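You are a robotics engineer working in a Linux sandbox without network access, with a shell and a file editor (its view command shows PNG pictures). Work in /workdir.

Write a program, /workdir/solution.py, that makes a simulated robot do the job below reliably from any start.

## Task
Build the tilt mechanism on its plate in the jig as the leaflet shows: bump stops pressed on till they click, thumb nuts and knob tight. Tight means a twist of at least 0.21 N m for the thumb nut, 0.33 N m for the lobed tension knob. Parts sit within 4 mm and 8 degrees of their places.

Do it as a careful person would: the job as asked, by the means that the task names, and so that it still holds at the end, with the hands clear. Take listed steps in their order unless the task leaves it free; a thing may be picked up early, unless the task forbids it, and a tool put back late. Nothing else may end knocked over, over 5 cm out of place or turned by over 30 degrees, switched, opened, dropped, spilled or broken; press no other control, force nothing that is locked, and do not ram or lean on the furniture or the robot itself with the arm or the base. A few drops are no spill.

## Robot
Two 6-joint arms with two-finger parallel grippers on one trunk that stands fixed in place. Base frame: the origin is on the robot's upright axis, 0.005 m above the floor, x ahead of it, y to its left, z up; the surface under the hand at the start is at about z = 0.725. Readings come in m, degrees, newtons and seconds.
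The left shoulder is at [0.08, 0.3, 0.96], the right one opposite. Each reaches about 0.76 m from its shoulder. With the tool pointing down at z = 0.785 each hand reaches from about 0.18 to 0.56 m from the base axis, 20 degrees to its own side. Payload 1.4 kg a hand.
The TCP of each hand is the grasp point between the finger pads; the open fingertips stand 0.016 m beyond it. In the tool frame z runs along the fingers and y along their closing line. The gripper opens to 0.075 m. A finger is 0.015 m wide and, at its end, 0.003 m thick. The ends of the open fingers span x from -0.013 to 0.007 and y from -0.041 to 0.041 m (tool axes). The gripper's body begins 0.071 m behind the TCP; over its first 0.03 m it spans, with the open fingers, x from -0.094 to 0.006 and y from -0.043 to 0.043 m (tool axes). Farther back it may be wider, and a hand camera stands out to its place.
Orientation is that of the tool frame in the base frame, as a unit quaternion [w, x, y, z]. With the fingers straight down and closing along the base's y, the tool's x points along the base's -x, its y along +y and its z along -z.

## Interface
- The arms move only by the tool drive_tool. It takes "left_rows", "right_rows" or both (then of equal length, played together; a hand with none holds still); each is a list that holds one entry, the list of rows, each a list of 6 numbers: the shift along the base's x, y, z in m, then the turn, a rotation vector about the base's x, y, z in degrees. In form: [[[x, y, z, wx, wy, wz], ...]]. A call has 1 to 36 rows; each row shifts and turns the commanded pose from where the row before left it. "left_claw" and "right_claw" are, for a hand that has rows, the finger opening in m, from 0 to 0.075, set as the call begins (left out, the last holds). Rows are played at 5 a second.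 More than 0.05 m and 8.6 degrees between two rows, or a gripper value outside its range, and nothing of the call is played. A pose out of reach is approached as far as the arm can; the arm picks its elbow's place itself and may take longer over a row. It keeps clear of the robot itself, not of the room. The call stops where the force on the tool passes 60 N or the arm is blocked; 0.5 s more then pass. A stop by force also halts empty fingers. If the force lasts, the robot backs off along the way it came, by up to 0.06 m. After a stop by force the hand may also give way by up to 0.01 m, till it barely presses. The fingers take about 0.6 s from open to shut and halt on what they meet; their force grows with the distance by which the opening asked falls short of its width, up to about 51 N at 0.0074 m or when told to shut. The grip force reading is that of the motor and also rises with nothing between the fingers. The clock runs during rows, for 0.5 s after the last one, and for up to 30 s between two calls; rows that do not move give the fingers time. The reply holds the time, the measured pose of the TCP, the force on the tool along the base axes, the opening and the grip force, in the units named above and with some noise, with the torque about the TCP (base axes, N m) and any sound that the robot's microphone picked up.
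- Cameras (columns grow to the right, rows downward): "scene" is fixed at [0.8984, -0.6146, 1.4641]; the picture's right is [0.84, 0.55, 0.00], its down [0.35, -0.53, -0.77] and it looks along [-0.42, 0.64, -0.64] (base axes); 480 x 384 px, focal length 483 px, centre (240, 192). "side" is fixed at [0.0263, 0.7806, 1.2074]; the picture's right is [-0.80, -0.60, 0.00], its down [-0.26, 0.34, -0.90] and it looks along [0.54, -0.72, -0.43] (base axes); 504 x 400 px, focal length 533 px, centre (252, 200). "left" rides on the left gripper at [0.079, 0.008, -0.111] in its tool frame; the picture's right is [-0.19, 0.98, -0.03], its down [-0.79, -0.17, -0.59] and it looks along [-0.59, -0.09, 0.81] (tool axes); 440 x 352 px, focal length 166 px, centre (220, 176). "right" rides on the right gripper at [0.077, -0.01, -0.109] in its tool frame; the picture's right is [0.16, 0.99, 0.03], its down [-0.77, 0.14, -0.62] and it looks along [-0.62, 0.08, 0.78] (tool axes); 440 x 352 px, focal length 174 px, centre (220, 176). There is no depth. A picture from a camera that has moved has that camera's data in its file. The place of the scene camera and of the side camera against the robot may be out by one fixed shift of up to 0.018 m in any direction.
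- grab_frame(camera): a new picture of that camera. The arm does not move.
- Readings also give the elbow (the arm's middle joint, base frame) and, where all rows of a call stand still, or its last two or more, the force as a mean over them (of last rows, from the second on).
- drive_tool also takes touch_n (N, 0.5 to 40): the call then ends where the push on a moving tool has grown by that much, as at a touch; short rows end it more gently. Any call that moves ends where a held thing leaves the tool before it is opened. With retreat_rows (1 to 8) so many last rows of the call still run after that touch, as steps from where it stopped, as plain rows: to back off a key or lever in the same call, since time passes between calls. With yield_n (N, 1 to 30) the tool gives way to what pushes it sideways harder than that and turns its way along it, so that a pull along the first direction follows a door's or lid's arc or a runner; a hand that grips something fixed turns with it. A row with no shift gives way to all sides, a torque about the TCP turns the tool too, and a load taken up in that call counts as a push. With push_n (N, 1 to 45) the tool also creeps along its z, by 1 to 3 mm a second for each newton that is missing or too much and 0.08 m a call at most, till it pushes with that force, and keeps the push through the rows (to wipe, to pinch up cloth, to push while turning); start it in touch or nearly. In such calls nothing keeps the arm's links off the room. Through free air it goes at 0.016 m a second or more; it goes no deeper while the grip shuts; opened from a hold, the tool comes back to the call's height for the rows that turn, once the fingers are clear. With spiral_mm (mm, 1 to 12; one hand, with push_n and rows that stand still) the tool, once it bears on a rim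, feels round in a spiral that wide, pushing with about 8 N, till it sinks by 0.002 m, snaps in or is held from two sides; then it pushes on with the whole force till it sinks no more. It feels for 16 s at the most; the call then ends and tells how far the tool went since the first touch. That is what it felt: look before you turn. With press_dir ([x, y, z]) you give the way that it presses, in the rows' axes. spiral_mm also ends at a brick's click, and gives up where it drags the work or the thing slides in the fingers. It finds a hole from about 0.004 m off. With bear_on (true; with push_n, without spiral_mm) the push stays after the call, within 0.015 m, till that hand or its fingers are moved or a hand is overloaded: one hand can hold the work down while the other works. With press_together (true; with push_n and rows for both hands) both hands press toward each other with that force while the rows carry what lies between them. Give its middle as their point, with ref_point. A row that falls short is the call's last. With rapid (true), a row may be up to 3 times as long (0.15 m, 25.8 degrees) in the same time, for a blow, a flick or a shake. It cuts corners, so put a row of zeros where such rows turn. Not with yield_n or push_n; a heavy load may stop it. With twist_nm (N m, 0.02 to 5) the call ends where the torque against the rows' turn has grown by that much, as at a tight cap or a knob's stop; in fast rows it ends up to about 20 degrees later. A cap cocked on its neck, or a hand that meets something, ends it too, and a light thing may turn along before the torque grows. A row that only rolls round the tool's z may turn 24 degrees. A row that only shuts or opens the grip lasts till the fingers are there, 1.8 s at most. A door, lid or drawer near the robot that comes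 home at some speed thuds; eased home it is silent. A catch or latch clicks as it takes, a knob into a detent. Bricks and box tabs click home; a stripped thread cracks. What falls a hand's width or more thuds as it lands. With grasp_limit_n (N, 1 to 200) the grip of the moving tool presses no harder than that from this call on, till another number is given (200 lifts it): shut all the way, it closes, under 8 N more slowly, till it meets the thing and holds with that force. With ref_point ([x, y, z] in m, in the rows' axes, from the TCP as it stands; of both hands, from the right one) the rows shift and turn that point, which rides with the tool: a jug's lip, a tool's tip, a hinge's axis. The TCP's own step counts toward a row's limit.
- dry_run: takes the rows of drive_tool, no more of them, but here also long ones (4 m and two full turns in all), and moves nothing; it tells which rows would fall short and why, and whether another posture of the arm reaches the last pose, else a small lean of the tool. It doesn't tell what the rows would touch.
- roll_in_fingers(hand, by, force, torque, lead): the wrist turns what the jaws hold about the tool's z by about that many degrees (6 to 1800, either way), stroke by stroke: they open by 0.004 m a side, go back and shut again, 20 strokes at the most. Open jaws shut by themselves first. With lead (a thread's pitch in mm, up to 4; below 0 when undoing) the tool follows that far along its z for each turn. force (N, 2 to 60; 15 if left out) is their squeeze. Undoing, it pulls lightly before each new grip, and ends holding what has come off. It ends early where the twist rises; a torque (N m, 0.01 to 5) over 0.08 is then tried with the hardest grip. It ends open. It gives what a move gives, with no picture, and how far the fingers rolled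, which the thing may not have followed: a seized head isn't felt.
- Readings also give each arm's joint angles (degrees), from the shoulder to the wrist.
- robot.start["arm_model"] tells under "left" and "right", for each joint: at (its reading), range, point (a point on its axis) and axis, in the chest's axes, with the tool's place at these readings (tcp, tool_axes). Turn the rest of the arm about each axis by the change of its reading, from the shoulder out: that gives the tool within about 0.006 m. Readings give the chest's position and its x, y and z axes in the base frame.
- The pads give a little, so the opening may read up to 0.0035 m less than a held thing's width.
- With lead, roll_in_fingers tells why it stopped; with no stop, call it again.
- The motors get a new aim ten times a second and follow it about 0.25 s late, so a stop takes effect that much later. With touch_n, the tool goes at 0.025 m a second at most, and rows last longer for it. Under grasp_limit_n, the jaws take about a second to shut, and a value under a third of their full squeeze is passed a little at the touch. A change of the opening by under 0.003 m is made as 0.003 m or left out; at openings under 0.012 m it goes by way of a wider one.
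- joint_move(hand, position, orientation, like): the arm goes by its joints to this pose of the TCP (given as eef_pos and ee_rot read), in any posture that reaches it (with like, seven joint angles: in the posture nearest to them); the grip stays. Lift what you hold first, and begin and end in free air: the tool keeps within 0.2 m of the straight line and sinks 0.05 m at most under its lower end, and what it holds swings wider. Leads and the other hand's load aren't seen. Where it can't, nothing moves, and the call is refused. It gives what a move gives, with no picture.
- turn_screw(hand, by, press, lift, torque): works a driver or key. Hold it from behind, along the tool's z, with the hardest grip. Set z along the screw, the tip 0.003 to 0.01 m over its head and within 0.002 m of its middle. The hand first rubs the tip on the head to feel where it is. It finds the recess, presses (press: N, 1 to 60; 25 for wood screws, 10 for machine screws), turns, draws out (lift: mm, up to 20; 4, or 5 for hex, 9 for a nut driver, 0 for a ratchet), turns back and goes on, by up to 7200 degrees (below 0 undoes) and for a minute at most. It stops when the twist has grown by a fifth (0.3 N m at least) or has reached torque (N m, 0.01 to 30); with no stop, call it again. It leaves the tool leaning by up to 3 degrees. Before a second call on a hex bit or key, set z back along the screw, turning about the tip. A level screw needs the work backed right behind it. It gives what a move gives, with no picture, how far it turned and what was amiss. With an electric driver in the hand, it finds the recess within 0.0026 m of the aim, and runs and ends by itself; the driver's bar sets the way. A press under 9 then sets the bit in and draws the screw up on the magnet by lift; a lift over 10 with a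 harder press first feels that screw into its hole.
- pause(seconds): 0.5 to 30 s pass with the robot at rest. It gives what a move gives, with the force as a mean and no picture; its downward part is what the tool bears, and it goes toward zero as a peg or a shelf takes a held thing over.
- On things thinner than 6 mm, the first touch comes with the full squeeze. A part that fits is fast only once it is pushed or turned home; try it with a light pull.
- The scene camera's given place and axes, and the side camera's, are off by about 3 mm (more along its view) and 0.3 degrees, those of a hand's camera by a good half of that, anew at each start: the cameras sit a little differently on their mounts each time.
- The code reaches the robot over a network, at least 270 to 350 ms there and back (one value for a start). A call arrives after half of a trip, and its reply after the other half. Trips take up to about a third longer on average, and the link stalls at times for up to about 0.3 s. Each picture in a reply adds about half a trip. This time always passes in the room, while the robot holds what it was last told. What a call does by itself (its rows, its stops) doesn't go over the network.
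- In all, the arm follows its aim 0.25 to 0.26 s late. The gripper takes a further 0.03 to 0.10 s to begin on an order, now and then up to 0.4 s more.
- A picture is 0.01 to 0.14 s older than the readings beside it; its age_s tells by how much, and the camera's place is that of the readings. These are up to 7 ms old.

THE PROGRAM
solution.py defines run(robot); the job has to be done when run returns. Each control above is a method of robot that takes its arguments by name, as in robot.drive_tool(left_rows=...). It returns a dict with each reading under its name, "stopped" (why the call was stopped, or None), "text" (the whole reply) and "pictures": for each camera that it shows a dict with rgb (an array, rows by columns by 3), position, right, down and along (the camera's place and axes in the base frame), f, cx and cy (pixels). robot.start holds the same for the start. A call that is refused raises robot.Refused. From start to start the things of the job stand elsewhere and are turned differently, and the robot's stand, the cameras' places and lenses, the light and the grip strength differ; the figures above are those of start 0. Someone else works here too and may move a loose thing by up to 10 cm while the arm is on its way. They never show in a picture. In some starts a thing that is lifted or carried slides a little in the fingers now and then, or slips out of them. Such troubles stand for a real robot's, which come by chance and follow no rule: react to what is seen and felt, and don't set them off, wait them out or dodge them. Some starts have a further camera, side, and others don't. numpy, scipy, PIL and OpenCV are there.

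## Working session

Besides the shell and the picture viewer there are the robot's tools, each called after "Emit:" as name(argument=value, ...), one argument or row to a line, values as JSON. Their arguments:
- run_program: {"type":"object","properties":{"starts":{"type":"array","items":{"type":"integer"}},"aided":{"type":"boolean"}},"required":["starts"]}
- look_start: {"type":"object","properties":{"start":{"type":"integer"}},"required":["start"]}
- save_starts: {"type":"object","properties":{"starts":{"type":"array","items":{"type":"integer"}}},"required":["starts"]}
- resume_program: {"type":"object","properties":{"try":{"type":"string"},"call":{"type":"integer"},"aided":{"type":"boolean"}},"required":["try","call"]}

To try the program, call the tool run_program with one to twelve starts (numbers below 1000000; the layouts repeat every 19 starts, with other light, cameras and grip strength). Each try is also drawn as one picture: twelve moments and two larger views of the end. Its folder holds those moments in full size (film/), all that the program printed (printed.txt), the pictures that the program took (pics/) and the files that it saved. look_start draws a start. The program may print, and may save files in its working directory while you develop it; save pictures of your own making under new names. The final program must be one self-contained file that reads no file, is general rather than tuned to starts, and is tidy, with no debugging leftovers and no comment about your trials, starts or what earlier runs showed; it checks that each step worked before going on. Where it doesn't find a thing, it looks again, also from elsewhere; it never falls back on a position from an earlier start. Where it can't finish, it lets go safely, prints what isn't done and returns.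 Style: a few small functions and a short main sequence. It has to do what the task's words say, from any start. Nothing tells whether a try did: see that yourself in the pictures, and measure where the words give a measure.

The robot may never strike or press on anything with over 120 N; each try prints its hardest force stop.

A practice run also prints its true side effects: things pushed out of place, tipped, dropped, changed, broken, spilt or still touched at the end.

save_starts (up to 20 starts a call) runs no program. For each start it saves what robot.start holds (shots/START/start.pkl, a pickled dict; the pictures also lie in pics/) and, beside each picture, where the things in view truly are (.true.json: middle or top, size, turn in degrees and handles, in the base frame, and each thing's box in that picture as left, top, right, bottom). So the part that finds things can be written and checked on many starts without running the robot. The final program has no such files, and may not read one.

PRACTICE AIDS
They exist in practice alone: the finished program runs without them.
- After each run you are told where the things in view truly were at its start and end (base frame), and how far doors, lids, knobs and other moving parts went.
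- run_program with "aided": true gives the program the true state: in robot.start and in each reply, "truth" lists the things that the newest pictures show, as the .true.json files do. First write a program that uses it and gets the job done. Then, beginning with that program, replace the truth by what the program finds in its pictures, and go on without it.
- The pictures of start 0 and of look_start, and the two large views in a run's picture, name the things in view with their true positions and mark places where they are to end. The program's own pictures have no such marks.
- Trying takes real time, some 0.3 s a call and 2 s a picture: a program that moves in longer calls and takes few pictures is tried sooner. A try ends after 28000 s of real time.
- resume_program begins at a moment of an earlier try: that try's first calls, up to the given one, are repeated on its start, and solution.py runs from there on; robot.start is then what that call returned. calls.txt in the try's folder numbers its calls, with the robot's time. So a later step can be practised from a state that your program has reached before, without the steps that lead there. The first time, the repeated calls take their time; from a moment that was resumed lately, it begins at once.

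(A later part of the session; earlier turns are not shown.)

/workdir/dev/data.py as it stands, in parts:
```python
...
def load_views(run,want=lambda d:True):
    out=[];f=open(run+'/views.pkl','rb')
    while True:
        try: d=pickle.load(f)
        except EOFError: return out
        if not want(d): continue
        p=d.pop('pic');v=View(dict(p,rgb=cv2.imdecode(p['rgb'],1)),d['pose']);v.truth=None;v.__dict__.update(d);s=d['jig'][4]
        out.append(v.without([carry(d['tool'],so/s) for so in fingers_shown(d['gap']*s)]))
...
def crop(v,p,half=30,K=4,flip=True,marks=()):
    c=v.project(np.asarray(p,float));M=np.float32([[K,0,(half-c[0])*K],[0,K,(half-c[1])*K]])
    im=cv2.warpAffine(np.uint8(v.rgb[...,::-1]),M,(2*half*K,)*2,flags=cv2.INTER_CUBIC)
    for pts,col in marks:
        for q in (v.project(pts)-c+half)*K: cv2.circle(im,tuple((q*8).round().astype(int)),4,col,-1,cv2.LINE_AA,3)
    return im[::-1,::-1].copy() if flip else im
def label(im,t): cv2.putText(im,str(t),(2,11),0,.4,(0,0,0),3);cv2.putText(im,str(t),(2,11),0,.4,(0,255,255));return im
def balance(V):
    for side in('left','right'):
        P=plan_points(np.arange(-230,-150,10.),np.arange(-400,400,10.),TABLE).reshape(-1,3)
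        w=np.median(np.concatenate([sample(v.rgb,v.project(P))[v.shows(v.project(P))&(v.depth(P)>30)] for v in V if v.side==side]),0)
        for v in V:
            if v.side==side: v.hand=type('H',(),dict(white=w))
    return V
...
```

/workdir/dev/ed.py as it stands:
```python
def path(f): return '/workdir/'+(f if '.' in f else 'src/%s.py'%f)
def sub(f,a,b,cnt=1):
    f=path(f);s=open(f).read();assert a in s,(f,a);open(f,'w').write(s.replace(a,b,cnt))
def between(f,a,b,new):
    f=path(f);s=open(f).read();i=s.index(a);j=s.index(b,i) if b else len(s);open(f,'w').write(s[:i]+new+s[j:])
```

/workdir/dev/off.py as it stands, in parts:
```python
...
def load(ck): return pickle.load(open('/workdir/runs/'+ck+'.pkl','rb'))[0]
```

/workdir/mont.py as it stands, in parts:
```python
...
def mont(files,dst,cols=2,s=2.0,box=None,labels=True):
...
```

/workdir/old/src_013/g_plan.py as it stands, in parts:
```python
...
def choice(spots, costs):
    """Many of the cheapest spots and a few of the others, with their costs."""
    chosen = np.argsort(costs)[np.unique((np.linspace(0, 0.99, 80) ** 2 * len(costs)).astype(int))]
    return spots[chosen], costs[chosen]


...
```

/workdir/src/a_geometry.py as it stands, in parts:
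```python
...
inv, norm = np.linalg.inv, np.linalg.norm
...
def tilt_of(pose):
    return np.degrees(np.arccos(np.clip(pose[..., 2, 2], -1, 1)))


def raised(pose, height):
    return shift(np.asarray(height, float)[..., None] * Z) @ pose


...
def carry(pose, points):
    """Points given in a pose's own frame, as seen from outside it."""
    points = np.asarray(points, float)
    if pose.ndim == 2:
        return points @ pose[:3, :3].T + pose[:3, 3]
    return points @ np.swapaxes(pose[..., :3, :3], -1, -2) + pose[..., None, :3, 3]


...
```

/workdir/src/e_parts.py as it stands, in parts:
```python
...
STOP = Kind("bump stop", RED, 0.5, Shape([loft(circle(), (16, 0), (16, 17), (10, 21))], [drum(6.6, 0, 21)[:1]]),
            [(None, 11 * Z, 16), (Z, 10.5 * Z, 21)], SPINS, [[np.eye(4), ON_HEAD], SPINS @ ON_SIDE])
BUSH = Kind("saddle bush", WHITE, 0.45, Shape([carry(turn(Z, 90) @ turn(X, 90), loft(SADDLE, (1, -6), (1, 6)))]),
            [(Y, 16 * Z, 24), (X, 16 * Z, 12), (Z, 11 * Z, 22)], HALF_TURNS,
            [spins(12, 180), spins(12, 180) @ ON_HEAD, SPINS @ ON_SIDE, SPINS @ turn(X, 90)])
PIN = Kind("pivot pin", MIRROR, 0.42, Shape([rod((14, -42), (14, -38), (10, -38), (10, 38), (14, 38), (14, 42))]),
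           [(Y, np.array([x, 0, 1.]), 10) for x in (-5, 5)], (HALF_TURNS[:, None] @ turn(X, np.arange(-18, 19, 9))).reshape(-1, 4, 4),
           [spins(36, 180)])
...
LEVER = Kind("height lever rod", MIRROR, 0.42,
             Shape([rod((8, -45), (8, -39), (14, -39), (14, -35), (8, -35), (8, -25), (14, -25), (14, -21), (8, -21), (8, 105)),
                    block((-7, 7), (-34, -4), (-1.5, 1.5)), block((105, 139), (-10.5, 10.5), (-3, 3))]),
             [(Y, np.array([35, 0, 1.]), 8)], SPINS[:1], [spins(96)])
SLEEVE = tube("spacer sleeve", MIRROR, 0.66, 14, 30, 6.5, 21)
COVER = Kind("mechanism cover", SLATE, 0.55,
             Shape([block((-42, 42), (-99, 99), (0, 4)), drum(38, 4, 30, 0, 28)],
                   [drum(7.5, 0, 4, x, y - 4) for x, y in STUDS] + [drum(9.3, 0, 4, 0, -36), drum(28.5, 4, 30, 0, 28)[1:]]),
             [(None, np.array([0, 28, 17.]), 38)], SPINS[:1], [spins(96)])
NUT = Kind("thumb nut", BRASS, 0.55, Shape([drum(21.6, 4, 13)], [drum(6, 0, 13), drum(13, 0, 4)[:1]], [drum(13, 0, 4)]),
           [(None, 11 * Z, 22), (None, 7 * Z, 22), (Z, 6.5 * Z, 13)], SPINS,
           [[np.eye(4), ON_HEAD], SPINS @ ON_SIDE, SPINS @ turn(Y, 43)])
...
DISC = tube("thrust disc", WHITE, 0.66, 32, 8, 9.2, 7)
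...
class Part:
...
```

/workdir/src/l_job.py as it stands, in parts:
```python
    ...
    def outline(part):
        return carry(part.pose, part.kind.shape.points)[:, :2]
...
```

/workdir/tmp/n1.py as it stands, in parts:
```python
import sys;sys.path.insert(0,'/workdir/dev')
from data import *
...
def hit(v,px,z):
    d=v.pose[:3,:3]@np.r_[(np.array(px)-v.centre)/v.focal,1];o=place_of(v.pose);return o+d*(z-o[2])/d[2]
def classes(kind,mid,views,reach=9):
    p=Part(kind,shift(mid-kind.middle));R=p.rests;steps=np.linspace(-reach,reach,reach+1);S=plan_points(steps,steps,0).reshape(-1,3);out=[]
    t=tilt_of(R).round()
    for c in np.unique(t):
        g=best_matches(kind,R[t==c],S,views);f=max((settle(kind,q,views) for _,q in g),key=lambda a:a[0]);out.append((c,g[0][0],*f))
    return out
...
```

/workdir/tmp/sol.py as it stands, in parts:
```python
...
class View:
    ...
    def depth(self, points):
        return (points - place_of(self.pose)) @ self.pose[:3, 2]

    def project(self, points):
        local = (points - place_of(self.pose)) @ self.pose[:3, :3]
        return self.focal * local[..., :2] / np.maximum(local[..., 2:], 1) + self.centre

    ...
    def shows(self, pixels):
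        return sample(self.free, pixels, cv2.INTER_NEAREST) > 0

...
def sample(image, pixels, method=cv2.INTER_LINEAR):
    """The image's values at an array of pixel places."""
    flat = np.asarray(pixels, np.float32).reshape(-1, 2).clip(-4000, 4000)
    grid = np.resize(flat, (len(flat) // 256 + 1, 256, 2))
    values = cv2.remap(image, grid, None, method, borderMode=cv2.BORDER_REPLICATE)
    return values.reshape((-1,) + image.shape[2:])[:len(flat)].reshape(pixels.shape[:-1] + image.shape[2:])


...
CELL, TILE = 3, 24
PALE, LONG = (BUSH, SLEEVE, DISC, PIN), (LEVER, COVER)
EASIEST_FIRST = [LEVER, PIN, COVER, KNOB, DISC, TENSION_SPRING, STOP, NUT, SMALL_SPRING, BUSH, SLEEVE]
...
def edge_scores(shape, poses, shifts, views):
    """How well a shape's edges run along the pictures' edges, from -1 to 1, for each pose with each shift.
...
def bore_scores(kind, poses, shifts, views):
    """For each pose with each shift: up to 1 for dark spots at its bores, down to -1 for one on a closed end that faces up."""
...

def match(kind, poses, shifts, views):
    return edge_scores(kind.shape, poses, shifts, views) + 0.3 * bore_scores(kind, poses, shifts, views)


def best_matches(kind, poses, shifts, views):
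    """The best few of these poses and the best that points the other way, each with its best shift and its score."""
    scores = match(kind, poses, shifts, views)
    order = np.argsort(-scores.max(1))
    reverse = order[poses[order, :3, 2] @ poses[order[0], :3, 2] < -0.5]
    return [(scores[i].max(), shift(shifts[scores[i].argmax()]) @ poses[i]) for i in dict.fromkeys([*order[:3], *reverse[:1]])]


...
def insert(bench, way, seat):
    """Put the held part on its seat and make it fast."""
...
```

```bash
cd /workdir && cat > tmp/n2.py <<'E'
import sys;sys.path.insert(0,'/workdir/dev')
from data import *
out=[]
for run in sorted(glob.glob('runs/01[569]_*')+glob.glob('runs/02[0-7]_*')):
    if not os.path.exists(run+'/views.pkl'): continue
    S=load_views(run,lambda d:d['tag'].endswith('survey') and d['n']<60)
    if len(S)<20: continue
    balance(S);W={v.side:v.hand.white for v in S}
    V=load_views(run,lambda d:d['tag'].endswith(('take/find_under','/take')))
    for a,b in zip(V,V[1:]+V[:1]):
        if not a.tag.endswith('find_under'): continue
        at=carry(raised(a.tool,-40),8*Z);went=b.tag.endswith('take') and 0<b.n-a.n<8
        p=min((Part(BYNAME[n],q) for n,q,f in (b if went else a).parts if not f),key=lambda p:norm(p.middle-at))
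        if p.kind in(NUT,STOP):
            a.white=W[a.side];a.parts=a.truth=None;a.pixels=cv2.imencode('.png',a.pixels)[1];a.free=cv2.imencode('.png',a.free)[1];out.append((run[5:],p.kind.name,p.pose,went,a))
pickle.dump(out,open('tmp/unders.pkl','wb'));print(len(out))
E
time python3 tmp/n2.py
python3 - <<'E'
import sys;sys.path.insert(0,'/workdir/dev')
from ed import *
sub('h_find','''def match(kind, poses, shifts, views):''','''def blot_scores(kind, poses, shifts, views):
    """For each pose with each shift: up to 1 where a blot of warm colour ends just at the part's outline."""
    total, weight = np.zeros((2, len(poses), len(shifts)))
    middle, half = carry(poses[0], kind.middle), 48
    for view in views:
        centre = view.project(middle).round()
        window = centre + np.stack(np.meshgrid(*[np.arange(-half, half + 1)] * 2), -1)
        red, _, blue = cv2.split(np.float32(sample(view.pixels, window)) + 6)
        warmth, free = np.log(red / blue), np.float32(view.shows(window))
        blot = np.clip((warmth - np.percentile(warmth, 70) - 0.15) / 0.35, 0, 1) * free
        moved = view.project(middle + shifts) - view.project(middle) + half
        for i, pose in enumerate(poses):
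            inside = np.zeros((half + 17,) * 2, np.float32)
            for solid in Part(kind, pose).solids:
                pixels = view.project(solid.reshape(-1, 3)) - centre + half / 2 + 8
                cv2.fillConvexPoly(inside, cv2.convexHull(pixels.round().astype(np.int32)), 1)
            rim = inside - cv2.GaussianBlur(inside, (0, 0), 1.5)
            total[i] += sample(cv2.filter2D(blot, -1, rim), moved)
            weight[i] += np.abs(rim).sum() / 2
    return total / (weight + 1)


def match(kind, poses, shifts, views):''')
E
cat > tmp/n3.py <<'E'
import sys;sys.path.insert(0,'/workdir/tmp')
from n1 import *
U=pickle.load(open('/workdir/tmp/unders.pkl','rb'))
def opened(a):
    a=copy(a);a.pixels=cv2.imdecode(a.pixels,1);a.free=cv2.imdecode(a.free,0);a.hand=NS(white=a.white);return a
A=hit(V[898],(320-135/1.7,260-184/1.7),10)
if __name__=='__main__':
    rng=np.random.default_rng(0);ims=[]
    L=[(V[n],A) for n in(898,901,1363,1360,1193,1276)]+[(opened(U[i][4]),carry(U[i][2],BYNAME[U[i][1]].middle)) for i in rng.choice(len(U),30,False)]
    for v,m in L:
        w=copy(v);r,_,b=cv2.split(v.rgb+6);wa=np.log(r/b);c=v.project(m).round().astype(int);bg=np.percentile(wa[max(c[1]-48,0):c[1]+49,max(c[0]-48,0):c[0]+49],70)
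        w.pixels=np.uint8(np.dstack([np.clip(wa/2.2+.1,0,1)*255]*3));x=copy(v);x.pixels=np.uint8(np.dstack([np.clip((wa-bg-.15)/.35,0,1)*255]*3))
        ims+=[crop(v,m,22,3),label(crop(w,m,22,3),'%.2f %.2f'%(bg,np.median(wa[c[1]-5:c[1]+6,c[0]-5:c[0]+6]))),crop(x,m,22,3)]
    mont(ims,'/workdir/tmp/a.png',12,1)
E
python3 tmp/n3.py
```

```text
574
real	0m23.182s
user	0m18.546s
sys	0m2.601s
```

View /workdir/tmp/a.png

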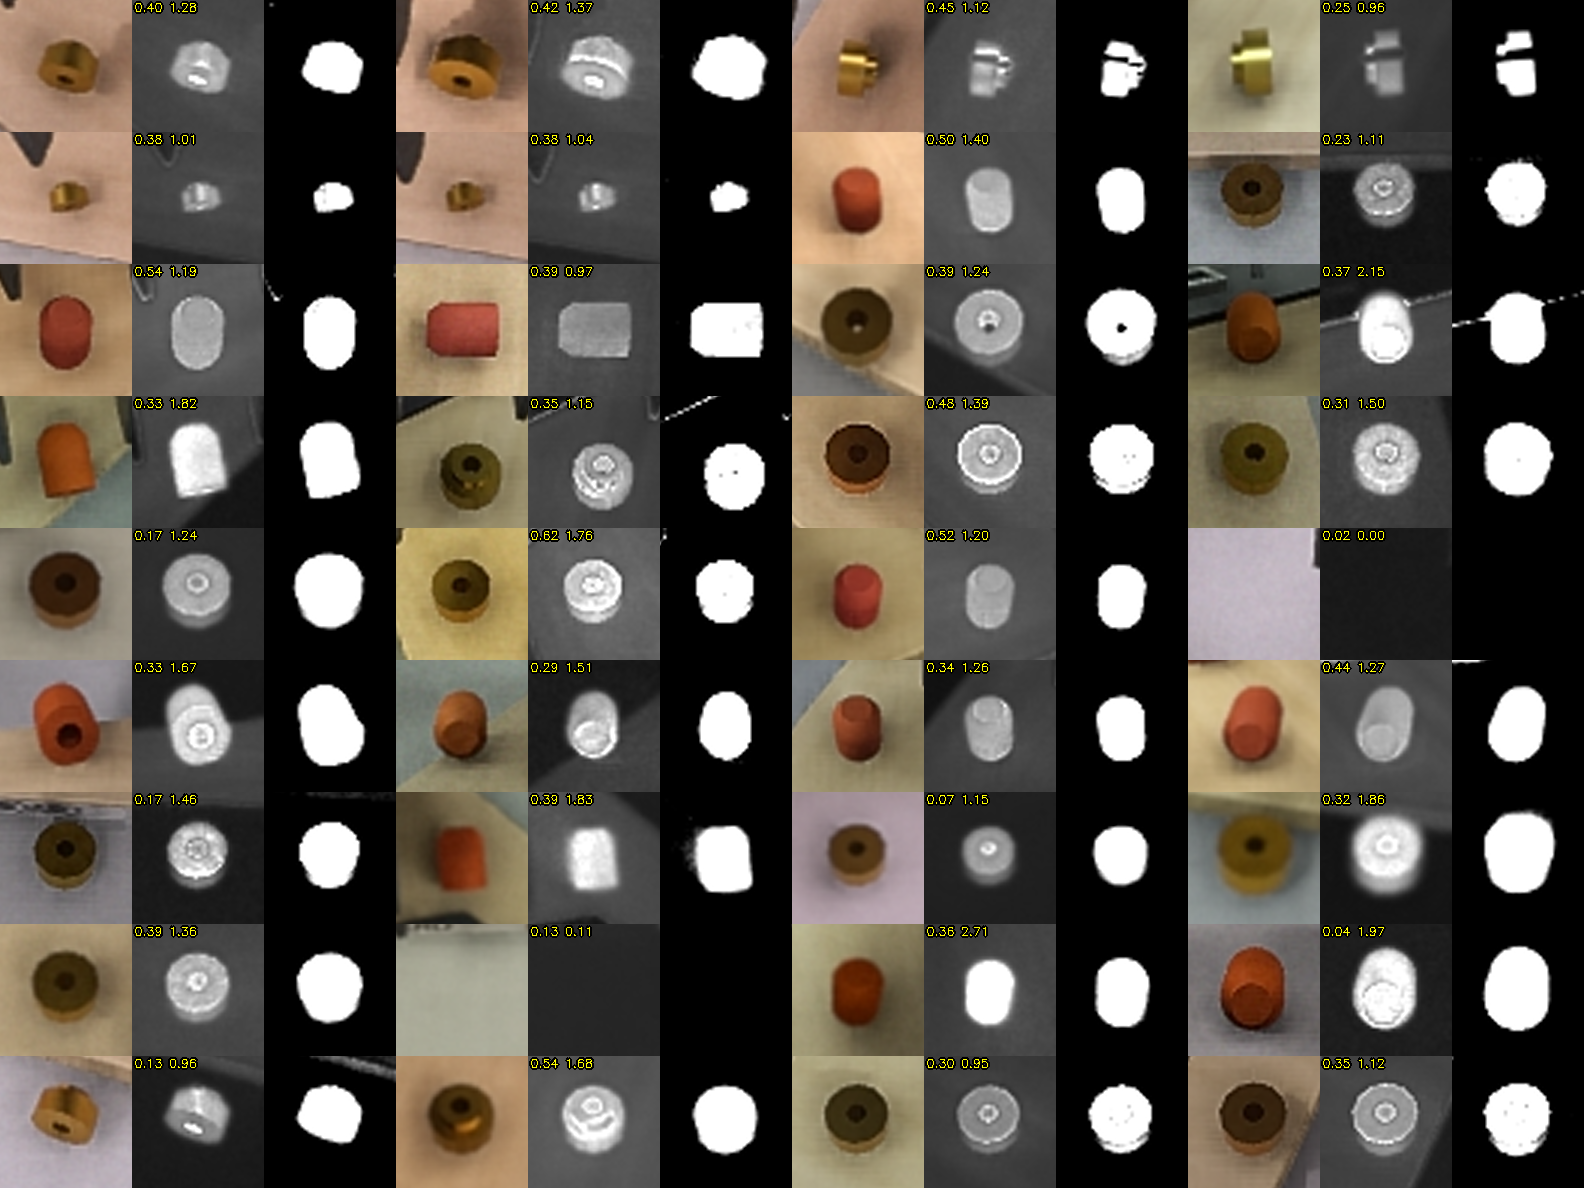

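```bash
cd /workdir && python3 - <<'E'
import sys;sys.path.insert(0,'/workdir/dev')
from ed import *
between('h_find','def blot_scores','def best_matches','''def blot_scores(kind, poses, shifts, view):
    """For each pose with each shift: up to 1 where a blot of warm colour ends just at the part's outline."""
    middle, scores = carry(poses[0], kind.middle), []
    centre, zoom = view.project(middle), 1.5 * max(view.depth(middle), 30) / view.focal
    red, _, blue = cv2.split(np.float32(sample(view.pixels, centre + np.mgrid[-50:51, -50:51].T / zoom)) + 6)
    blot = np.log(red / blue / np.median(red / blue)).clip(0, 1)
    for pose in poses:
        inside = np.zeros((55, 55), np.float32)
        for solid in Part(kind, pose).solids:
            cv2.fillConvexPoly(inside, cv2.convexHull(np.int32((view.project(solid).reshape(-1, 2) - centre) * zoom + 27.5).clip(0, 54)), 1)
        rim = inside - cv2.GaussianBlur(inside, (0, 0), 2.5)
        scores.append(sample(cv2.filter2D(blot, -1, rim / (rim.clip(0).sum() + 1)), (view.project(middle + shifts) - centre) * zoom + 50))
    return np.array(scores)


def match(kind, poses, shifts, views):
    scores = edge_scores(kind.shape, poses, shifts, views) + 0.3 * bore_scores(kind, poses, shifts, views)
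    if kind in WARM and views:
        scores += np.mean([blot_scores(kind, poses, shifts, view) for view in views], 0) - 0.5
    return scores


''')
sub('h_find',"PALE, LONG = (BUSH, SLEEVE, DISC, PIN), (LEVER, COVER)","PALE, WARM, LONG = (BUSH, SLEEVE, DISC, PIN), (STOP, NUT), (LEVER, COVER)")
E
python3 tmp/n1.py | cut -c1-230 | sed 's/np.float64//g'
cat > tmp/n4.py <<'E'
import sys;sys.path.insert(0,'/workdir/tmp')
from n3 import *
from multiprocessing import Pool
cv2.setNumThreads(1)
def one(i):
    run,k,pose,went,a=U[i];k=BYNAME[k];v=opened(a);z=np.zeros((1,3))
    return [(c,s,edge_scores(k.shape,p[None],z,[v])[0,0],blot_scores(k,p[None],z,v)[0,0],p) for c,r,s,p in classes(k,carry(pose,k.middle),[v],6)]
if __name__=='__main__': pickle.dump(Pool(2).map(one,range(len(U))),open('/workdir/tmp/n4.pkl','wb'))
E
time python3 tmp/n4.py
```

```text
[ -92.03 -242.7    10.  ]
[898] 0.0 0.24 0.26 [ -92.82 -244.47    6.36] 1 -16
[898] 43.0 0.29 0.30 [ -93.54 -244.78    9.21] 42 13
[898] 90.0 0.41 0.46 [ -90.77 -243.91   10.68] 90 -157
[898] 180.0 0.29 0.31 [ -90.97 -243.48    6.55] 179 121
[901] 0.0 0.20 0.23 [ -93.31 -244.76    6.62] 1 -174
[901] 43.0 0.24 0.25 [ -91.47 -243.8     9.1 ] 41 -143
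[901] 90.0 0.45 0.49 [ -90.84 -244.16   10.64] 90 -159
[901] 180.0 0.15 0.17 [ -88.14 -242.5     6.44] 179 -149
[1037] 0.0 0.19 0.23 [ -92.78 -244.77    6.42] 1 5
[1037] 43.0 0.27 0.32 [ -93.12 -244.58    9.27] 41 8
[1037] 90.0 0.41 0.47 [ -91.07 -243.77   10.75] 90 -156
[1037] 180.0 0.23 0.24 [ -91.02 -243.56    6.38] 179 -168
[1363] 0.0 0.02 0.03 [ -94.07 -245.59    6.4 ] 0 -86
[1363] 43.0 0.04 0.03 [ -88.25 -244.5     9.15] 43 114
[1363] 90.0 -0.08 -0.05 [ -88.63 -244.41   11.03] 88 155
[1363] 180.0 0.02 0.07 [ -93.66 -245.53    6.43] 179 114
[1360] 0.0 -0.06 -0.08 [ -93.69 -246.36    6.39] 1 137
[1360] 43.0 0.03 0.02 [ -90.21 -235.44    9.1 ] 43 107
[1360] 90.0 0.04 0.09 [ -91.35 -243.14   10.8 ] 89 -159
[1360] 180.0 -0.06 -0.09 [ -91.8  -235.35    6.43] 179 -104
[360, 357, 332, 355] [((0.0), (0.21), (0.17), -166), ((43.0), (0.19), (0.19), 90), ((90.0), (0.19), (0.22), -157), ((180.0), np.fl
[1041, 1039, 1068, 1066] [((0.0), (0.11), (0.11), 144), ((43.0), (0.16), (0.2), 66), ((90.0), (0.18), (0.16), -156), ((180.0), np.
[1217, 1215, 1193, 1213] [((0.0), (0.07), (0.03), 94), ((43.0), (0.09), (0.08), 80), ((90.0), (0.0), (0.01), -155), ((180.0), np.f
[1300, 1276, 1298, 1296] [((0.0), (0.11), (0.09), 79), ((43.0), (0.13), (0.13), 108), ((90.0), (0.0), (-0.02), -155), ((180.0), np
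real	0m31.659s
user	0m58.812s
sys	0m1.272s
```

View /workdir/tmp/a.png

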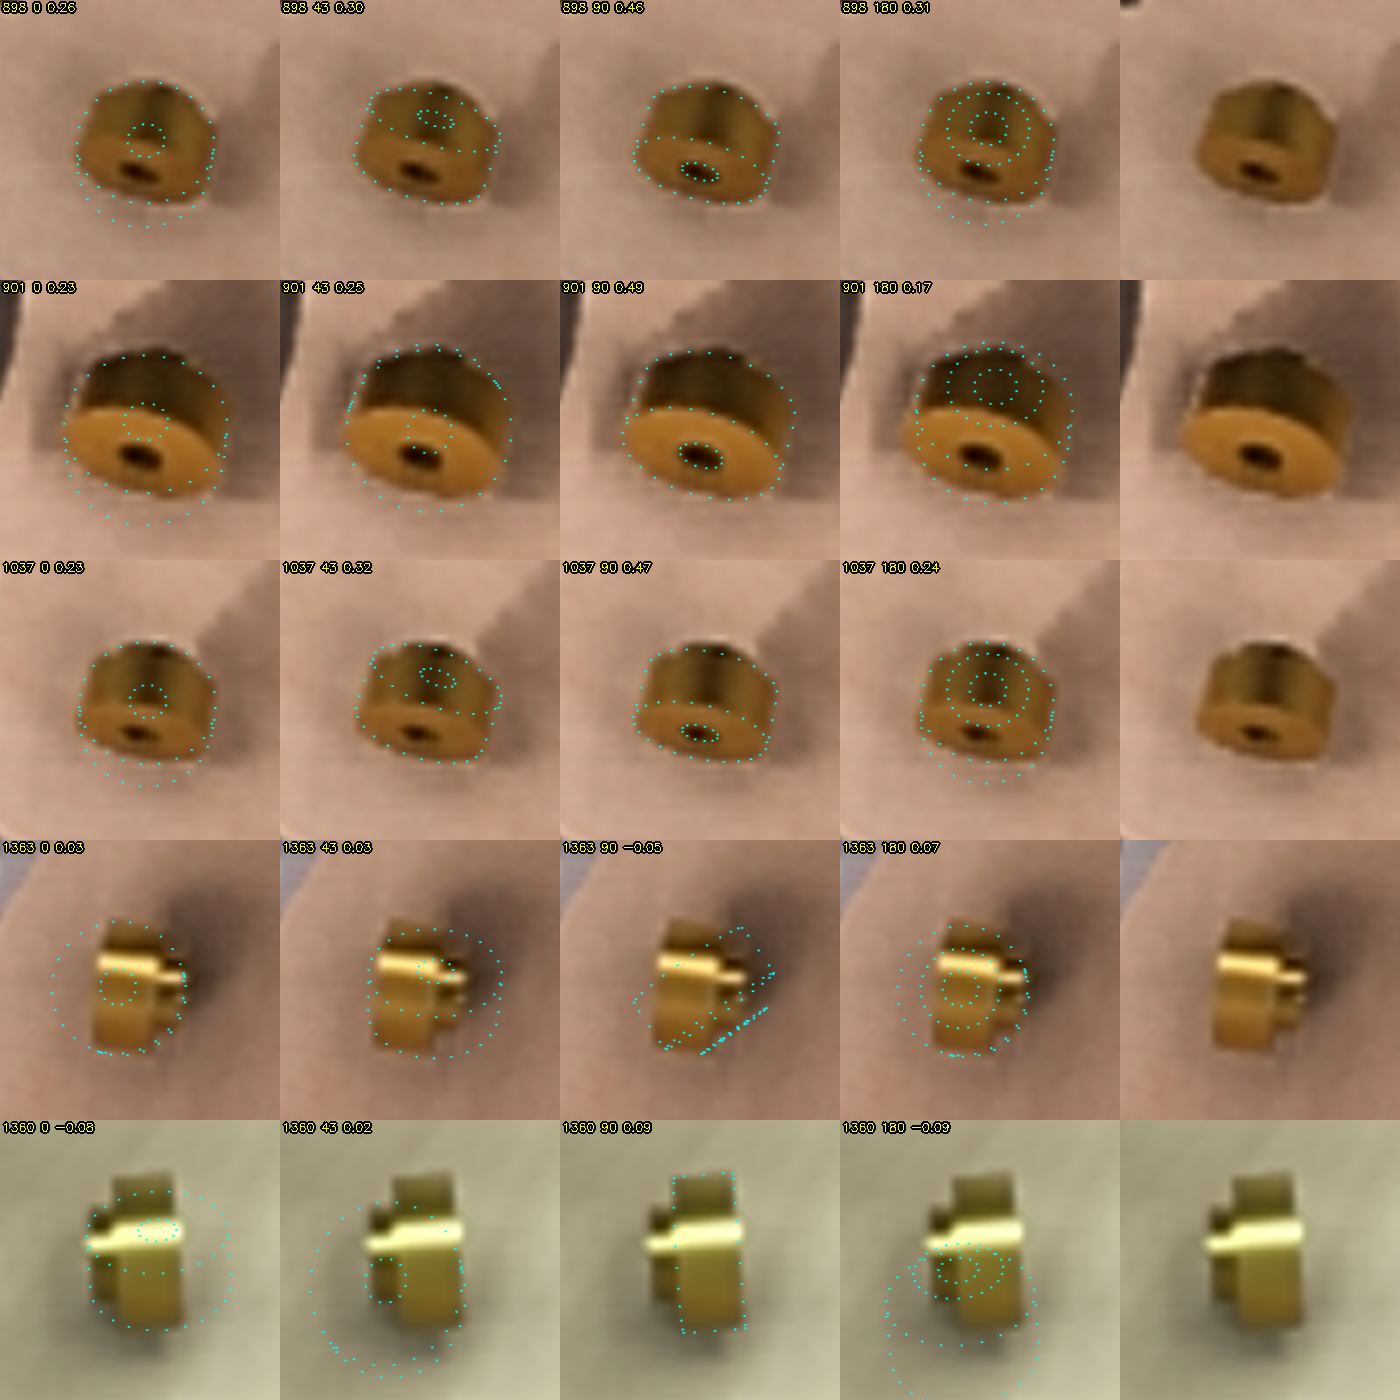

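```bash
cd /workdir && cat > tmp/n5.py <<'E'
import sys;sys.path.insert(0,'/workdir/tmp')
from n3 import *
R=pickle.load(open('/workdir/tmp/n4.pkl','rb'))
for kn in('thumb nut','bump stop'):
    for cls in(0,43,90,180):
        rows=[]
        for (run,k,pose,went,a),r in zip(U,R):
            if k==kn and went and abs(tilt_of(pose)-cls)<15:
                me=[x for x in r if x[0]==cls][0];ot=[x for x in r if x[0]!=cls]
                rows.append([me[1],me[2],me[3]]+[me[j]-max(x[j] for x in ot) for j in(1,2,3)])
        if rows: print(kn,cls,len(rows),*['%s %s'%(n,np.percentile(c,[2,15,50]).round(2)) for n,c in zip('all edge blot d_all d_edge d_blot'.split(),np.array(rows).T)])
E
python3 tmp/n5.py; python3 - <<'E'
import sys;sys.path.insert(0,'/workdir/dev')
from ed import *
between('h_find','def blot_scores','def best_matches','''def blot_scores(kind, poses, shifts, view):
    """For each pose with each shift: up to 1 where the part's outline is filled with a warm colour that ends there."""
    middle, scores = carry(poses[0], kind.middle), []
    centre, zoom = view.project(middle), 1.3 * max(view.depth(middle), 30) / view.focal
    red, _, blue = cv2.split(np.float32(sample(view.pixels, centre + np.mgrid[-50:51, -50:51].T / zoom)) + 6)
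    blot = (3 * np.log(red / blue / np.percentile(red / blue, 70)) - 0.5).clip(0, 1)
    for pose in poses:
        inside = np.zeros((55, 55), np.float32)
        for solid in Part(kind, pose).solids:
            cv2.fillConvexPoly(inside, cv2.convexHull(np.int32((view.project(solid).reshape(-1, 2) - centre) * zoom + 27.5).clip(0, 54)), 1)
        pattern = (2 * inside - cv2.dilate(inside, np.ones((9, 9)))) / inside.sum()
        scores.append(sample(cv2.filter2D(blot, -1, pattern), (view.project(middle + shifts) - centre) * zoom + 50))
    return np.array(scores)


def match(kind, poses, shifts, views):
    scores = edge_scores(kind.shape, poses, shifts, views) + 0.3 * bore_scores(kind, poses, shifts, views)
    if kind in WARM and views:
        scores += np.mean([blot_scores(kind, poses, shifts, view) for view in views], 0) - 0.8
    return scores


''')
E
python3 tmp/n1.py | sed 's/np.float64//g'| cut -c1-230;python3 tmp/n4.py; python3 tmp/n5.py
```

```text
thumb nut 0 275 all [0.26 0.45 0.58] edge [0.55 0.65 0.74] blot [0.17 0.25 0.34] d_all [-0.17  0.05  0.09] d_edge [-0.08  0.05  0.12] d_blot [-0.12 -0.09 -0.06]
thumb nut 43 3 all [0.33 0.42 0.67] edge [0.53 0.57 0.66] blot [0.3  0.35 0.51] d_all [0.24 0.24 0.24] d_edge [0.18 0.19 0.22] d_blot [0.   0.   0.01]
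bump stop 0 118 all [0.39 0.49 0.6 ] edge [0.59 0.62 0.65] blot [0.3  0.39 0.5 ] d_all [-0.33 -0.03  0.11] d_edge [-0.08  0.01  0.07] d_blot [-0.02  0.02  0.04]
bump stop 90 145 all [0.28 0.47 0.63] edge [0.54 0.58 0.65] blot [0.28 0.36 0.48] d_all [0.2  0.37 0.47] d_edge [0.14 0.2  0.27] d_blot [0.04 0.11 0.19]
bump stop 180 1 all [0.53 0.53 0.53] edge [0.56 0.56 0.56] blot [0.47 0.47 0.47] d_all [0.07 0.07 0.07] d_edge [0.02 0.02 0.02] d_blot [0.04 0.04 0.04]
[ -92.03 -242.7    10.  ]
[898] 0.0 0.46 0.47 [ -92.85 -244.57    6.44] 1 -68
[898] 43.0 0.48 0.50 [ -93.42 -244.72    9.14] 42 10
[898] 90.0 0.62 0.67 [ -90.77 -243.91   10.68] 90 -157
[898] 180.0 0.48 0.50 [ -90.97 -243.48    6.55] 179 121
[901] 0.0 0.35 0.37 [ -93.31 -244.76    6.62] 1 -174
[901] 43.0 0.47 0.48 [ -91.47 -243.8     9.1 ] 41 -143
[901] 90.0 0.64 0.69 [ -90.82 -244.1    10.61] 90 -158
[901] 180.0 0.37 0.37 [ -88.14 -242.5     6.44] 179 -149
[1037] 0.0 0.43 0.41 [ -92.85 -244.6     6.4 ] 1 -39
[1037] 43.0 0.44 0.53 [ -93.12 -244.58    9.27] 41 8
[1037] 90.0 0.61 0.67 [ -91.07 -243.77   10.75] 90 -156
[1037] 180.0 0.42 0.45 [ -91.02 -243.56    6.38] 179 -168
[1363] 0.0 0.10 0.09 [ -91.47 -244.1     6.42] 1 -46
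[1363] 43.0 0.12 0.10 [ -89.75 -244.93    9.16] 43 91
[1363] 90.0 0.05 0.09 [ -90.78 -243.61   10.89] 89 -157
[1363] 180.0 0.11 0.14 [ -91.38 -243.94    6.49] 180 83
[1360] 0.0 -0.07 -0.11 [ -93.69 -246.36    6.39] 1 137
[1360] 43.0 -0.02 -0.04 [ -94.68 -243.68    9.37] 43 107
[1360] 90.0 0.09 0.16 [ -91.35 -243.14   10.8 ] 89 -159
[1360] 180.0 -0.08 -0.04 [ -90.43 -253.59    6.66] 179 169
[360, 357, 332, 355] [((0.0), (0.31), (0.26), -166), ((43.0), (0.3), (0.29), 90), ((90.0), (0.34), (0.37), -157), ((180.0), (0.26), (0.3), 75)]
[1041, 1039, 1068, 1066] [((0.0), (0.18), (0.18), 144), ((43.0), (0.22), (0.25), 66), ((90.0), (0.27), (0.26), -156), ((180.0), (0.15), (0.18), -19)]
[1217, 1215, 1193, 1213] [((0.0), (0.11), (0.13), 98), ((43.0), (0.13), (0.13), 104), ((90.0), (0.12), (0.12), -155), ((180.0), (0.07), (0.04), 73)]
[1300, 1276, 1298, 1296] [((0.0), (0.15), (0.15), 79), ((43.0), (0.21), (0.19), 80), ((90.0), (0.11), (0.11), -156), ((180.0), (0.13), (0.14), -163)]
thumb nut 0 275 all [0.42 0.64 0.75] edge [0.55 0.65 0.74] blot [0.63 0.76 0.83] d_all [-0.16  0.06  0.11] d_edge [-0.08  0.05  0.11] d_blot [-0.08 -0.04 -0.03]
thumb nut 43 3 all [0.38 0.48 0.74] edge [0.53 0.56 0.65] blot [0.65 0.71 0.88] d_all [0.22 0.22 0.24] d_edge [0.18 0.19 0.21] d_blot [-0.    0.    0.02]
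bump stop 0 118 all [0.46 0.57 0.72] edge [0.59 0.62 0.65] blot [0.79 0.84 0.89] d_all [-0.35 -0.03  0.09] d_edge [-0.08  0.01  0.07] d_blot [-0.03  0.01  0.02]
bump stop 90 145 all [0.38 0.63 0.73] edge [0.5  0.58 0.65] blot [0.67 0.82 0.89] d_all [0.18 0.37 0.49] d_edge [0.14 0.2  0.27] d_blot [0.01 0.14 0.21]
bump stop 180 1 all [0.64 0.64 0.64] edge [0.56 0.56 0.56] blot [0.87 0.87 0.87] d_all [0.06 0.06 0.06] d_edge [0.02 0.02 0.02] d_blot [0.04 0.04 0.04]
```

```bash
cd /workdir && cat > tmp/n6.py <<'E'
import sys;sys.path.insert(0,'/workdir/tmp')
from n3 import *
R=pickle.load(open('/workdir/tmp/n4.pkl','rb'));L=[]
for (run,k,pose,went,a),r in zip(U,R):
    me=min(r,key=lambda x:abs(x[0]-tilt_of(pose)));b=max(r,key=lambda x:x[1])
    if b is not me and b[1]>.2: L.append((k,me[1]-b[1],run,a,me,b,went))
L.sort(key=lambda x:x[:2]);ims=[]
for k,d,run,a,me,b,went in L:
    im=crop(opened(a),carry(b[4],BYNAME[k].middle),20,4);label(im,'%s %d %s'%(run.replace('start',''),a.n,'*'*went));cv2.putText(im,'%d:%.2f %d:%.2f'%(me[0],me[1],b[0],b[1]),(2,155),0,.45,(255,0,0));ims.append(im)
print(len(ims));mont(ims,'/workdir/tmp/a.png',9,1)
E
python3 tmp/n6.py
```

```text
39
```

View /workdir/tmp/a.png

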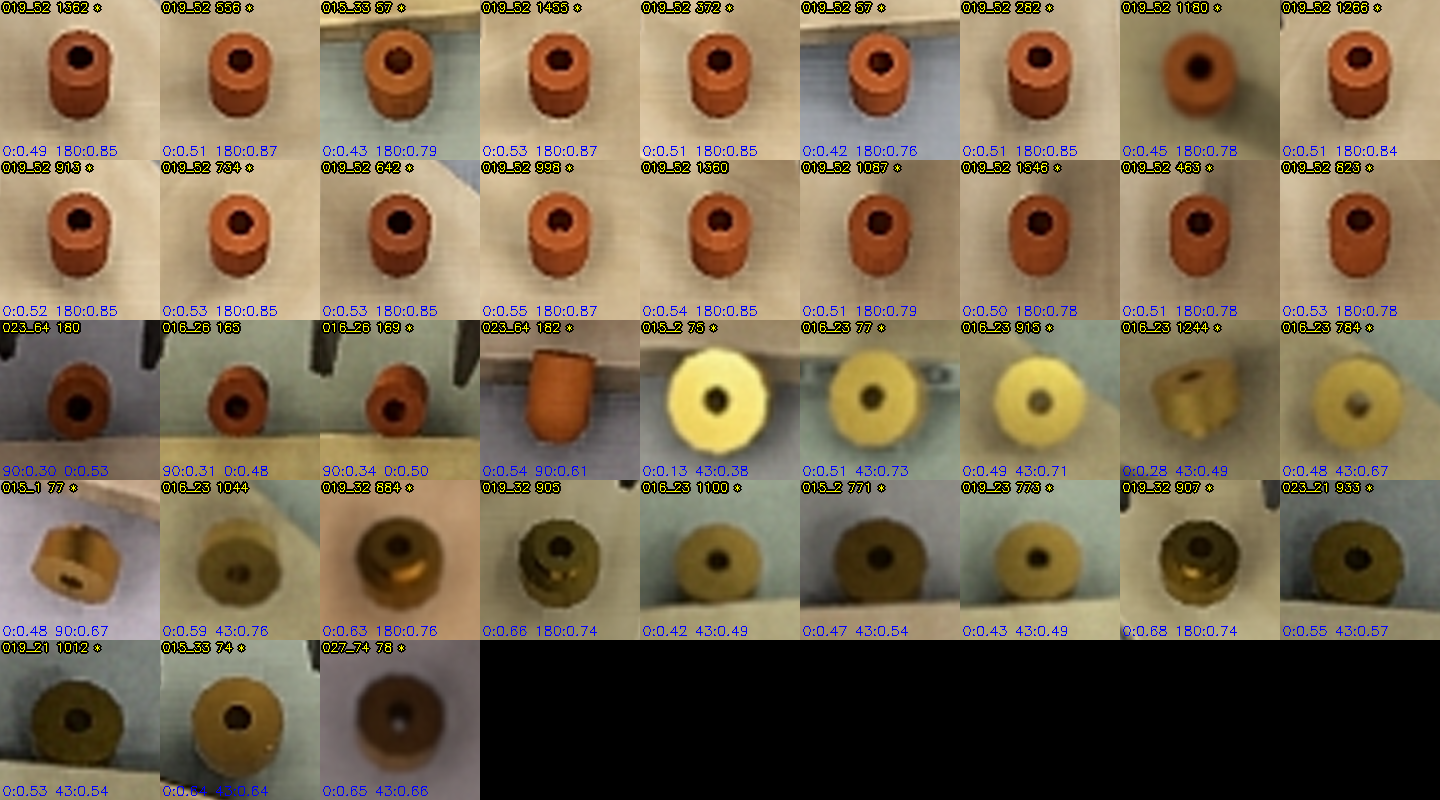

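```bash
cd /workdir; awk '$1>=878 && $1<=985' runs/019_start32/log.txt | grep -E "move_part|plan|locate|FAILED|FITTED|start_thread|feels|set_aside" | cut -c1-170; grep -E "found nut" runs/019_start32/log.txt runs/026_start25/log.txt runs/02[01]_start50/log.txt runs/015_start1/log.txt| cut -c1-120 | grep -E "start32|start1/|t(9|8|17|18|4)[0-9] "; cat runs/019_start32/printed.txt | tail -5; cat dev/cr
```

```text
 881  1948  > move_part  nut[  -5.6 -262.     5.1] t1 h8 s0.70 Seat(thumb nut [-28.  88.  38.])
 881  1948   < plan (Way(right c0.7 w22 at[  -6. -262.   18.] lean-0 hd-72 ->[-95. -50.   0.] t1) False)
 884  1962     < locate (0.65 [  -5.6 -261.    -1.5] t1.8)
 890  1974   > set_aside  Way(right c0.7 w22 at[  -6. -262.   18.] lean-0 hd-72 ->[-95. -50.   0.] t1)
 902  1999    < locate (0.51 [-89.8 -53.6   0.1] t1.1)
 902  1999  < move_part True
 902  1999  > move_part  nut[-89.7 -53.6   6.6] t1 h-136 s0.51 Seat(thumb nut [-28.  88.  38.])
 902  1999   < plan (Way(left c0.2 w22 at[-90. -54.  19.] lean-0 hd-72 ->[-28.  88.  38.] t0) True)
 905  2011     < locate (0.62 [-94.7 -48.2   0. ] t1.6)
 905  2011     ! FAILED find_under the thumb nut lies otherwise than thought
 905  2011    ! FAILED take the thumb nut lies otherwise than thought
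 905  2011  < move_part True
 905  2011  > move_part  nut[-94.6 -48.1   6.5] t2 h-136 s0.62 Seat(thumb nut [-28.  88.  38.])
 905  2011   < plan (Way(left c0.4 w22 at[-94. -48.  19.] lean-0 hd48 ->[-28.  88.  38.] t0) True)
 907  2018     < locate (0.67 [-96.  -51.2  -0.1] t0.7)
 915  2034    > start_thread  left Seat(thumb nut [-28.  88.  38.]) 
 923  2057     l start_thread 34r [-27.8  92.1  66.1] err [-0.2  3.7  0.4  0.4  0.1  0.8] F [-1.  0.  3.] gap 20.1 Tz -0.04 part [-28.2  91.9  43.8] t0.4  
 926  2069     l start_thread 34r [-29.   89.   74.2] err [-1.1  1.5 -2.4  0.1  0.2 -0.3] F [ 2. -0. -0.] gap 19.6 Tz -0.06 part [-29.2  89.5  51.9] t0.2  
 932  2092     l start_thread 34r [-27.5  88.6  61.4] err [ 0.2  0.2  0.1 -0.3 -0.3  0.2] F [ 2. -2.  2.] gap 19.2 Tz 0.03 part [-27.7  88.1  39.1] t0.4  
 977  2257     > feels_tight left  0.21
 980  2260     < feels_tight True
 985  2267  < move_part True
 985  2267 FITTED Seat(thumb nut [-28.  88.  38.]) seen 0.65 [-0.3 -0.1  2.6 19.3 -6.4 -0.2]
 985  2267  > move_part  nut[  92.3 -329.3    6.4] t1 h1 s0.75 Seat(thumb nut [ 28. -80.  38.])
 985  2267   < plan (Way(right c0.5 w22 at[  92. -329.   19.] lean-0 hd72 ->[ 28. -80.  38.] t0) True)
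runs/019_start32/log.txt:  65   132   found nut[-156.5 -250.5   -5.7] t3 h-1 s0.78
runs/019_start32/log.txt:  65   132   found nut[ -96.2 -209.6    6.7] t2 h-3 s0.73
runs/019_start32/log.txt:  65   132   found nut[  91.7 -329.1    6.9] t1 h-6 s0.71
runs/019_start32/log.txt:  65   132   found nut[ -75.1 -477.4   -5.7] t1 h1 s0.69
runs/019_start32/log.txt: 126   252     found nut[ -96.2 -209.4    6.9] t2 h-1 s0.74
runs/019_start32/log.txt: 126   252     found nut[-156.4 -250.4   -5.3] t3 h1 s0.74
runs/019_start32/log.txt: 126   252     found nut[  91.7 -328.9    7. ] t1 h4 s0.72
runs/019_start32/log.txt: 126   252     found nut[ -75.  -477.4   -5.5] t0 h-3 s0.70
runs/019_start32/log.txt: 301   583   found nut[ -95.4 -210.2    6.2] t1 h4 s0.83
runs/019_start32/log.txt: 301   583   found nut[  92.3 -329.5    6.5] t1 h-0 s0.76
runs/019_start32/log.txt: 301   583   found nut[ -94.5 -336.6    6.2] t1 h3 s0.75
runs/019_start32/log.txt: 301   583   found nut[ 143.2 -561.3   -6.3] t0 h-3 s0.65
runs/019_start32/log.txt: 445   893    found nut[ -95.1 -210.     6.4] t2 h-4 s0.82
runs/019_start32/log.txt: 445   893    found nut[ -94.4 -336.4    6.6] t1 h3 s0.77
runs/019_start32/log.txt: 445   893    found nut[ 142.9 -560.8   -5.9] t0 h-1 s0.76
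runs/019_start32/log.txt: 445   893    found nut[  92.6 -328.9    6.1] t2 h-1 s0.74
runs/019_start32/log.txt: 881  1948    found nut[  92.3 -329.3    6.4] t1 h1 s0.75
runs/019_start32/log.txt: 881  1948    found nut[  -5.6 -262.     5.1] t1 h8 s0.70
runs/019_start32/log.txt: 881  1948    found nut[ 143.3 -560.8   -6. ] t0 h-6 s0.66
runs/026_start25/log.txt:  54    82   found nut[-114.3 -112.4    9.8] t179 h-177 s0.58
runs/021_start50/log.txt:  57   117   found nut[-146.2 -381.1   -3. ] t43 h-64 s0.69
runs/021_start50/log.txt:  57   117   found nut[ -84.5 -239.3    9.1] t180 h174 s0.56
runs/015_start1/log.txt:  58   116   found nut[ -92.8 -171.5    6.4] t1 h-3 s0.77
runs/015_start1/log.txt:  58   116   found nut[-134.8 -290.3   -5.4] t0 h-1 s0.73
runs/015_start1/log.txt:  58   116   found nut[-118.8 -202.1    6.4] t1 h3 s0.72
runs/015_start1/log.txt:  58   116   found nut[-144.6 -349.8   -6.1] t3 h-5 s0.50
runs/015_start1/log.txt: 224   460   found nut[ -91.9 -170.8    6.3] t1 h2 s0.83
runs/015_start1/log.txt: 224   460   found nut[-117.9 -201.9    6.2] t2 h-3 s0.82
runs/015_start1/log.txt: 224   460   found nut[ -91.9 -304.9    6.6] t1 h-5 s0.77
runs/015_start1/log.txt: 224   460   found nut[ -76.7 -260.1   10.5] t90 h149 s0.65
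runs/015_start1/log.txt: 307   663    found nut[ -91.7 -170.7    5.9] t1 h-2 s0.82
runs/015_start1/log.txt: 307   663    found nut[-118.2  -67.1    6. ] t0 h-0 s0.80
runs/015_start1/log.txt: 307   663    found nut[-92.1 -36.5   6.1] t1 h1 s0.76
runs/015_start1/log.txt: 395   865    found nut[-91.8 -35.5   5.6] t1 h1 s0.81
runs/015_start1/log.txt: 395   865    found nut[ -91.7 -169.6    6.1] t2 h-2 s0.80
runs/015_start1/log.txt: 395   865    found nut[-117.9  -66.1    5.4] t2 h2 s0.77
runs/015_start1/log.txt: 637  1474    found nut[-118.   -53.8    5.3] t2 h-4 s0.81
runs/015_start1/log.txt: 637  1474    found nut[ -91.6 -158.     4.9] t1 h3 s0.79
runs/015_start1/log.txt: 637  1474    found nut[-92.1 -23.    6.2] t1 h-3 s0.77
runs/015_start1/log.txt: 637  1474    found nut[ -78.3 -106.2   14.6] t91 h150 s0.57
runs/015_start1/log.txt: 729  1707    found nut[-91.5 153.3   4.8] t1 h-2 s0.81
runs/015_start1/log.txt: 729  1707    found nut[-92.1 287.1   6.2] t1 h-5 s0.77
runs/015_start1/log.txt: 729  1707    found nut[-117.8  256.4    6. ] t0 h-6 s0.74
runs/015_start1/log.txt: 821  1932    found nut[-118.4  318.     6.1] t2 h7 s0.83
runs/015_start1/log.txt: 821  1932    found nut[-92.3 348.8   5.7] t3 h-0 s0.81
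runs/015_start1/log.txt: 821  1932    found nut[-91.9 214.2   6.1] t1 h-1 s0.78
runs/015_start1/log.txt: 821  1932    found nut[-77.5 258.    6.5] t0 h2 s0.44
#!/usr/bin/env python3
"cr RUN x,y,z half K n1 n2 ... : crops round a jig point (or 'h' = held part / tool tip), with model marks if M=1"
import sys;sys.path.insert(0,'/workdir/dev')
from data import *
run,p,half,K=sys.argv[1:5];ns=[]
for a in sys.argv[5:]:
    ns+=list(range(int(a.split('-')[0]),int(a.split('-')[-1])+1))
V=load_views('/workdir/runs/'+run,lambda d:d['n'] in ns);ims=[]
for v in V:
    P=carry(v.tool,[0,0,14]) if p=='h' else np.array(eval(p),float)
    marks=[]
    if os.environ.get('M'):
        for n,pose,fit in v.parts: marks.append((BYNAME[n].shape.edges(pose[None],v)[1],(0,255,0) if fit else (0,255,255)))
        marks.append((JIG_OUTLINE[0],(255,0,255)))
    ims.append(label(crop(v,P,int(half),int(K),marks=marks),'%d %s'%(v.n,v.tag.split('/')[-1])))
mont(ims,'/workdir/tmp/a.png',min(len(ims),max(1,1500//(2*int(half)*int(K)))),1)
```

```bash
cd /workdir && python3 dev/cr 019_start32 -28,88,45 24 4 840-881 915-1060; awk '$1>=800 && $1<=881' runs/019_start32/log.txt | grep -vE " (l|r) (glide|go|land|cross)|look" | cut -c1-170 | tail -22; grep -h "FITTED Seat(thumb" runs/02[37]_*/log.txt runs/01[69]_*/log.txt | awk '{for(i=1;i<=NF;i++) if($i=="seen") print $(i+1)}' | sort -n | tr '\n' ' '
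```

```text
 813  1832 > fit  Seat(thumb nut [-28.  88.  38.])
 813  1832  > move_part  nut[ -94.4 -336.4    6.6] t1 h3 s0.77 Seat(thumb nut [-28.  88.  38.])
 813  1832   < plan (Way(right c0.9 w22 at[ -95. -334.   19.] lean16 hd-72 ->[-80. 145.   0.] t3) False)
 813  1832   > take  Way(right c0.9 w22 at[ -95. -334.   19.] lean16 hd-72 ->[-80. 145.   0.] t3) nut[ -94.4 -336.4    6.6] t1 h3 s0.77
 816  1846     < locate (0.67 [ -94.6 -336.6   -0.2] t0.7)
 822  1856    hold moved [ 0.4  0.1 -0.1 -0.   0.4  0. ]
 823  1860   > set_aside  Way(right c0.9 w22 at[ -95. -334.   19.] lean16 hd-72 ->[-80. 145.   0.] t3)
 824  1862    ! FAILED set_aside the right hand did not get through
 824  1862   > put_back  Way(right c0.9 w22 at[ -95. -334.   19.] lean16 hd-72 ->[-80. 145.   0.] t3)
 824  1862    > let_go right 22
 828  1869  < move_part True
 828  1869  > survey 
 881  1948  jig [415.03   0.03 738.    -8.17   0.97]
 881  1948    found knob[ 455.6 -304.5    3.9] t178 h-135 s0.96
 881  1948    found disc[  90.4 -235.3   10.1] t1 h-1 s1.56
 881  1948    found spring[ 95.  215.4  19.9] t1 h10 s0.71
 881  1948    found nut[  92.3 -329.3    6.4] t1 h1 s0.75
 881  1948    found nut[  -5.6 -262.     5.1] t1 h8 s0.70
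 881  1948    found nut[ 143.3 -560.8   -6. ] t0 h-6 s0.66
 881  1948  > move_part  nut[  -5.6 -262.     5.1] t1 h8 s0.70 Seat(thumb nut [-28.  88.  38.])
 881  1948   < plan (Way(right c0.7 w22 at[  -6. -262.   18.] lean-0 hd-72 ->[-95. -50.   0.] t1) False)
 881  1948   > take  Way(right c0.7 w22 at[  -6. -262.   18.] lean-0 hd-72 ->[-95. -50.   0.] t1) nut[  -5.6 -262.     5.1] t1 h8 s0.70
0.42 0.42 0.42 0.43 0.44 0.45 0.45 0.45 0.46 0.47 0.48 0.49 0.49 0.49 0.49 0.50 0.50 0.50 0.50 0.50 0.50 0.50 0.50 0.50 0.50 0.51 0.51 0.51 0.51 0.52 0.52 0.52 0.52 0.52 0.52 0.52 0.52 0.52 0.53 0.53 0.53 0.53 0.53 0.53 0.53 0.53 0.54 0.54 0.54 0.54 0.54 0.54 0.54 0.55 0.55 0.55 0.55 0.55 0.55 0.55 0.55 0.55 0.55 0.56 0.56 0.56 0.56 0.56 0.56 0.56 0.56 0.57 0.57 0.57 0.57 0.57 0.57 0.58 0.58 0.58 0.58 0.58 0.58 0.59 0.59 0.59 0.59 0.59 0.59 0.59 0.59 0.59 0.59 0.59 0.60 0.60 0.60 0.60 0.60 0.60 0.61 0.61 0.61 0.61 0.61 0.61 0.61 0.61 0.61 0.62 0.62 0.62 0.62 0.62 0.62 0.62 0.63 0.63 0.63 0.63 0.63 0.63 0.63 0.64 0.64 0.64 0.64 0.64 0.65 0.65 0.65 0.65 0.65 0.65 0.65 0.66 0.66 0.67 0.68 0.68 0.68 
```

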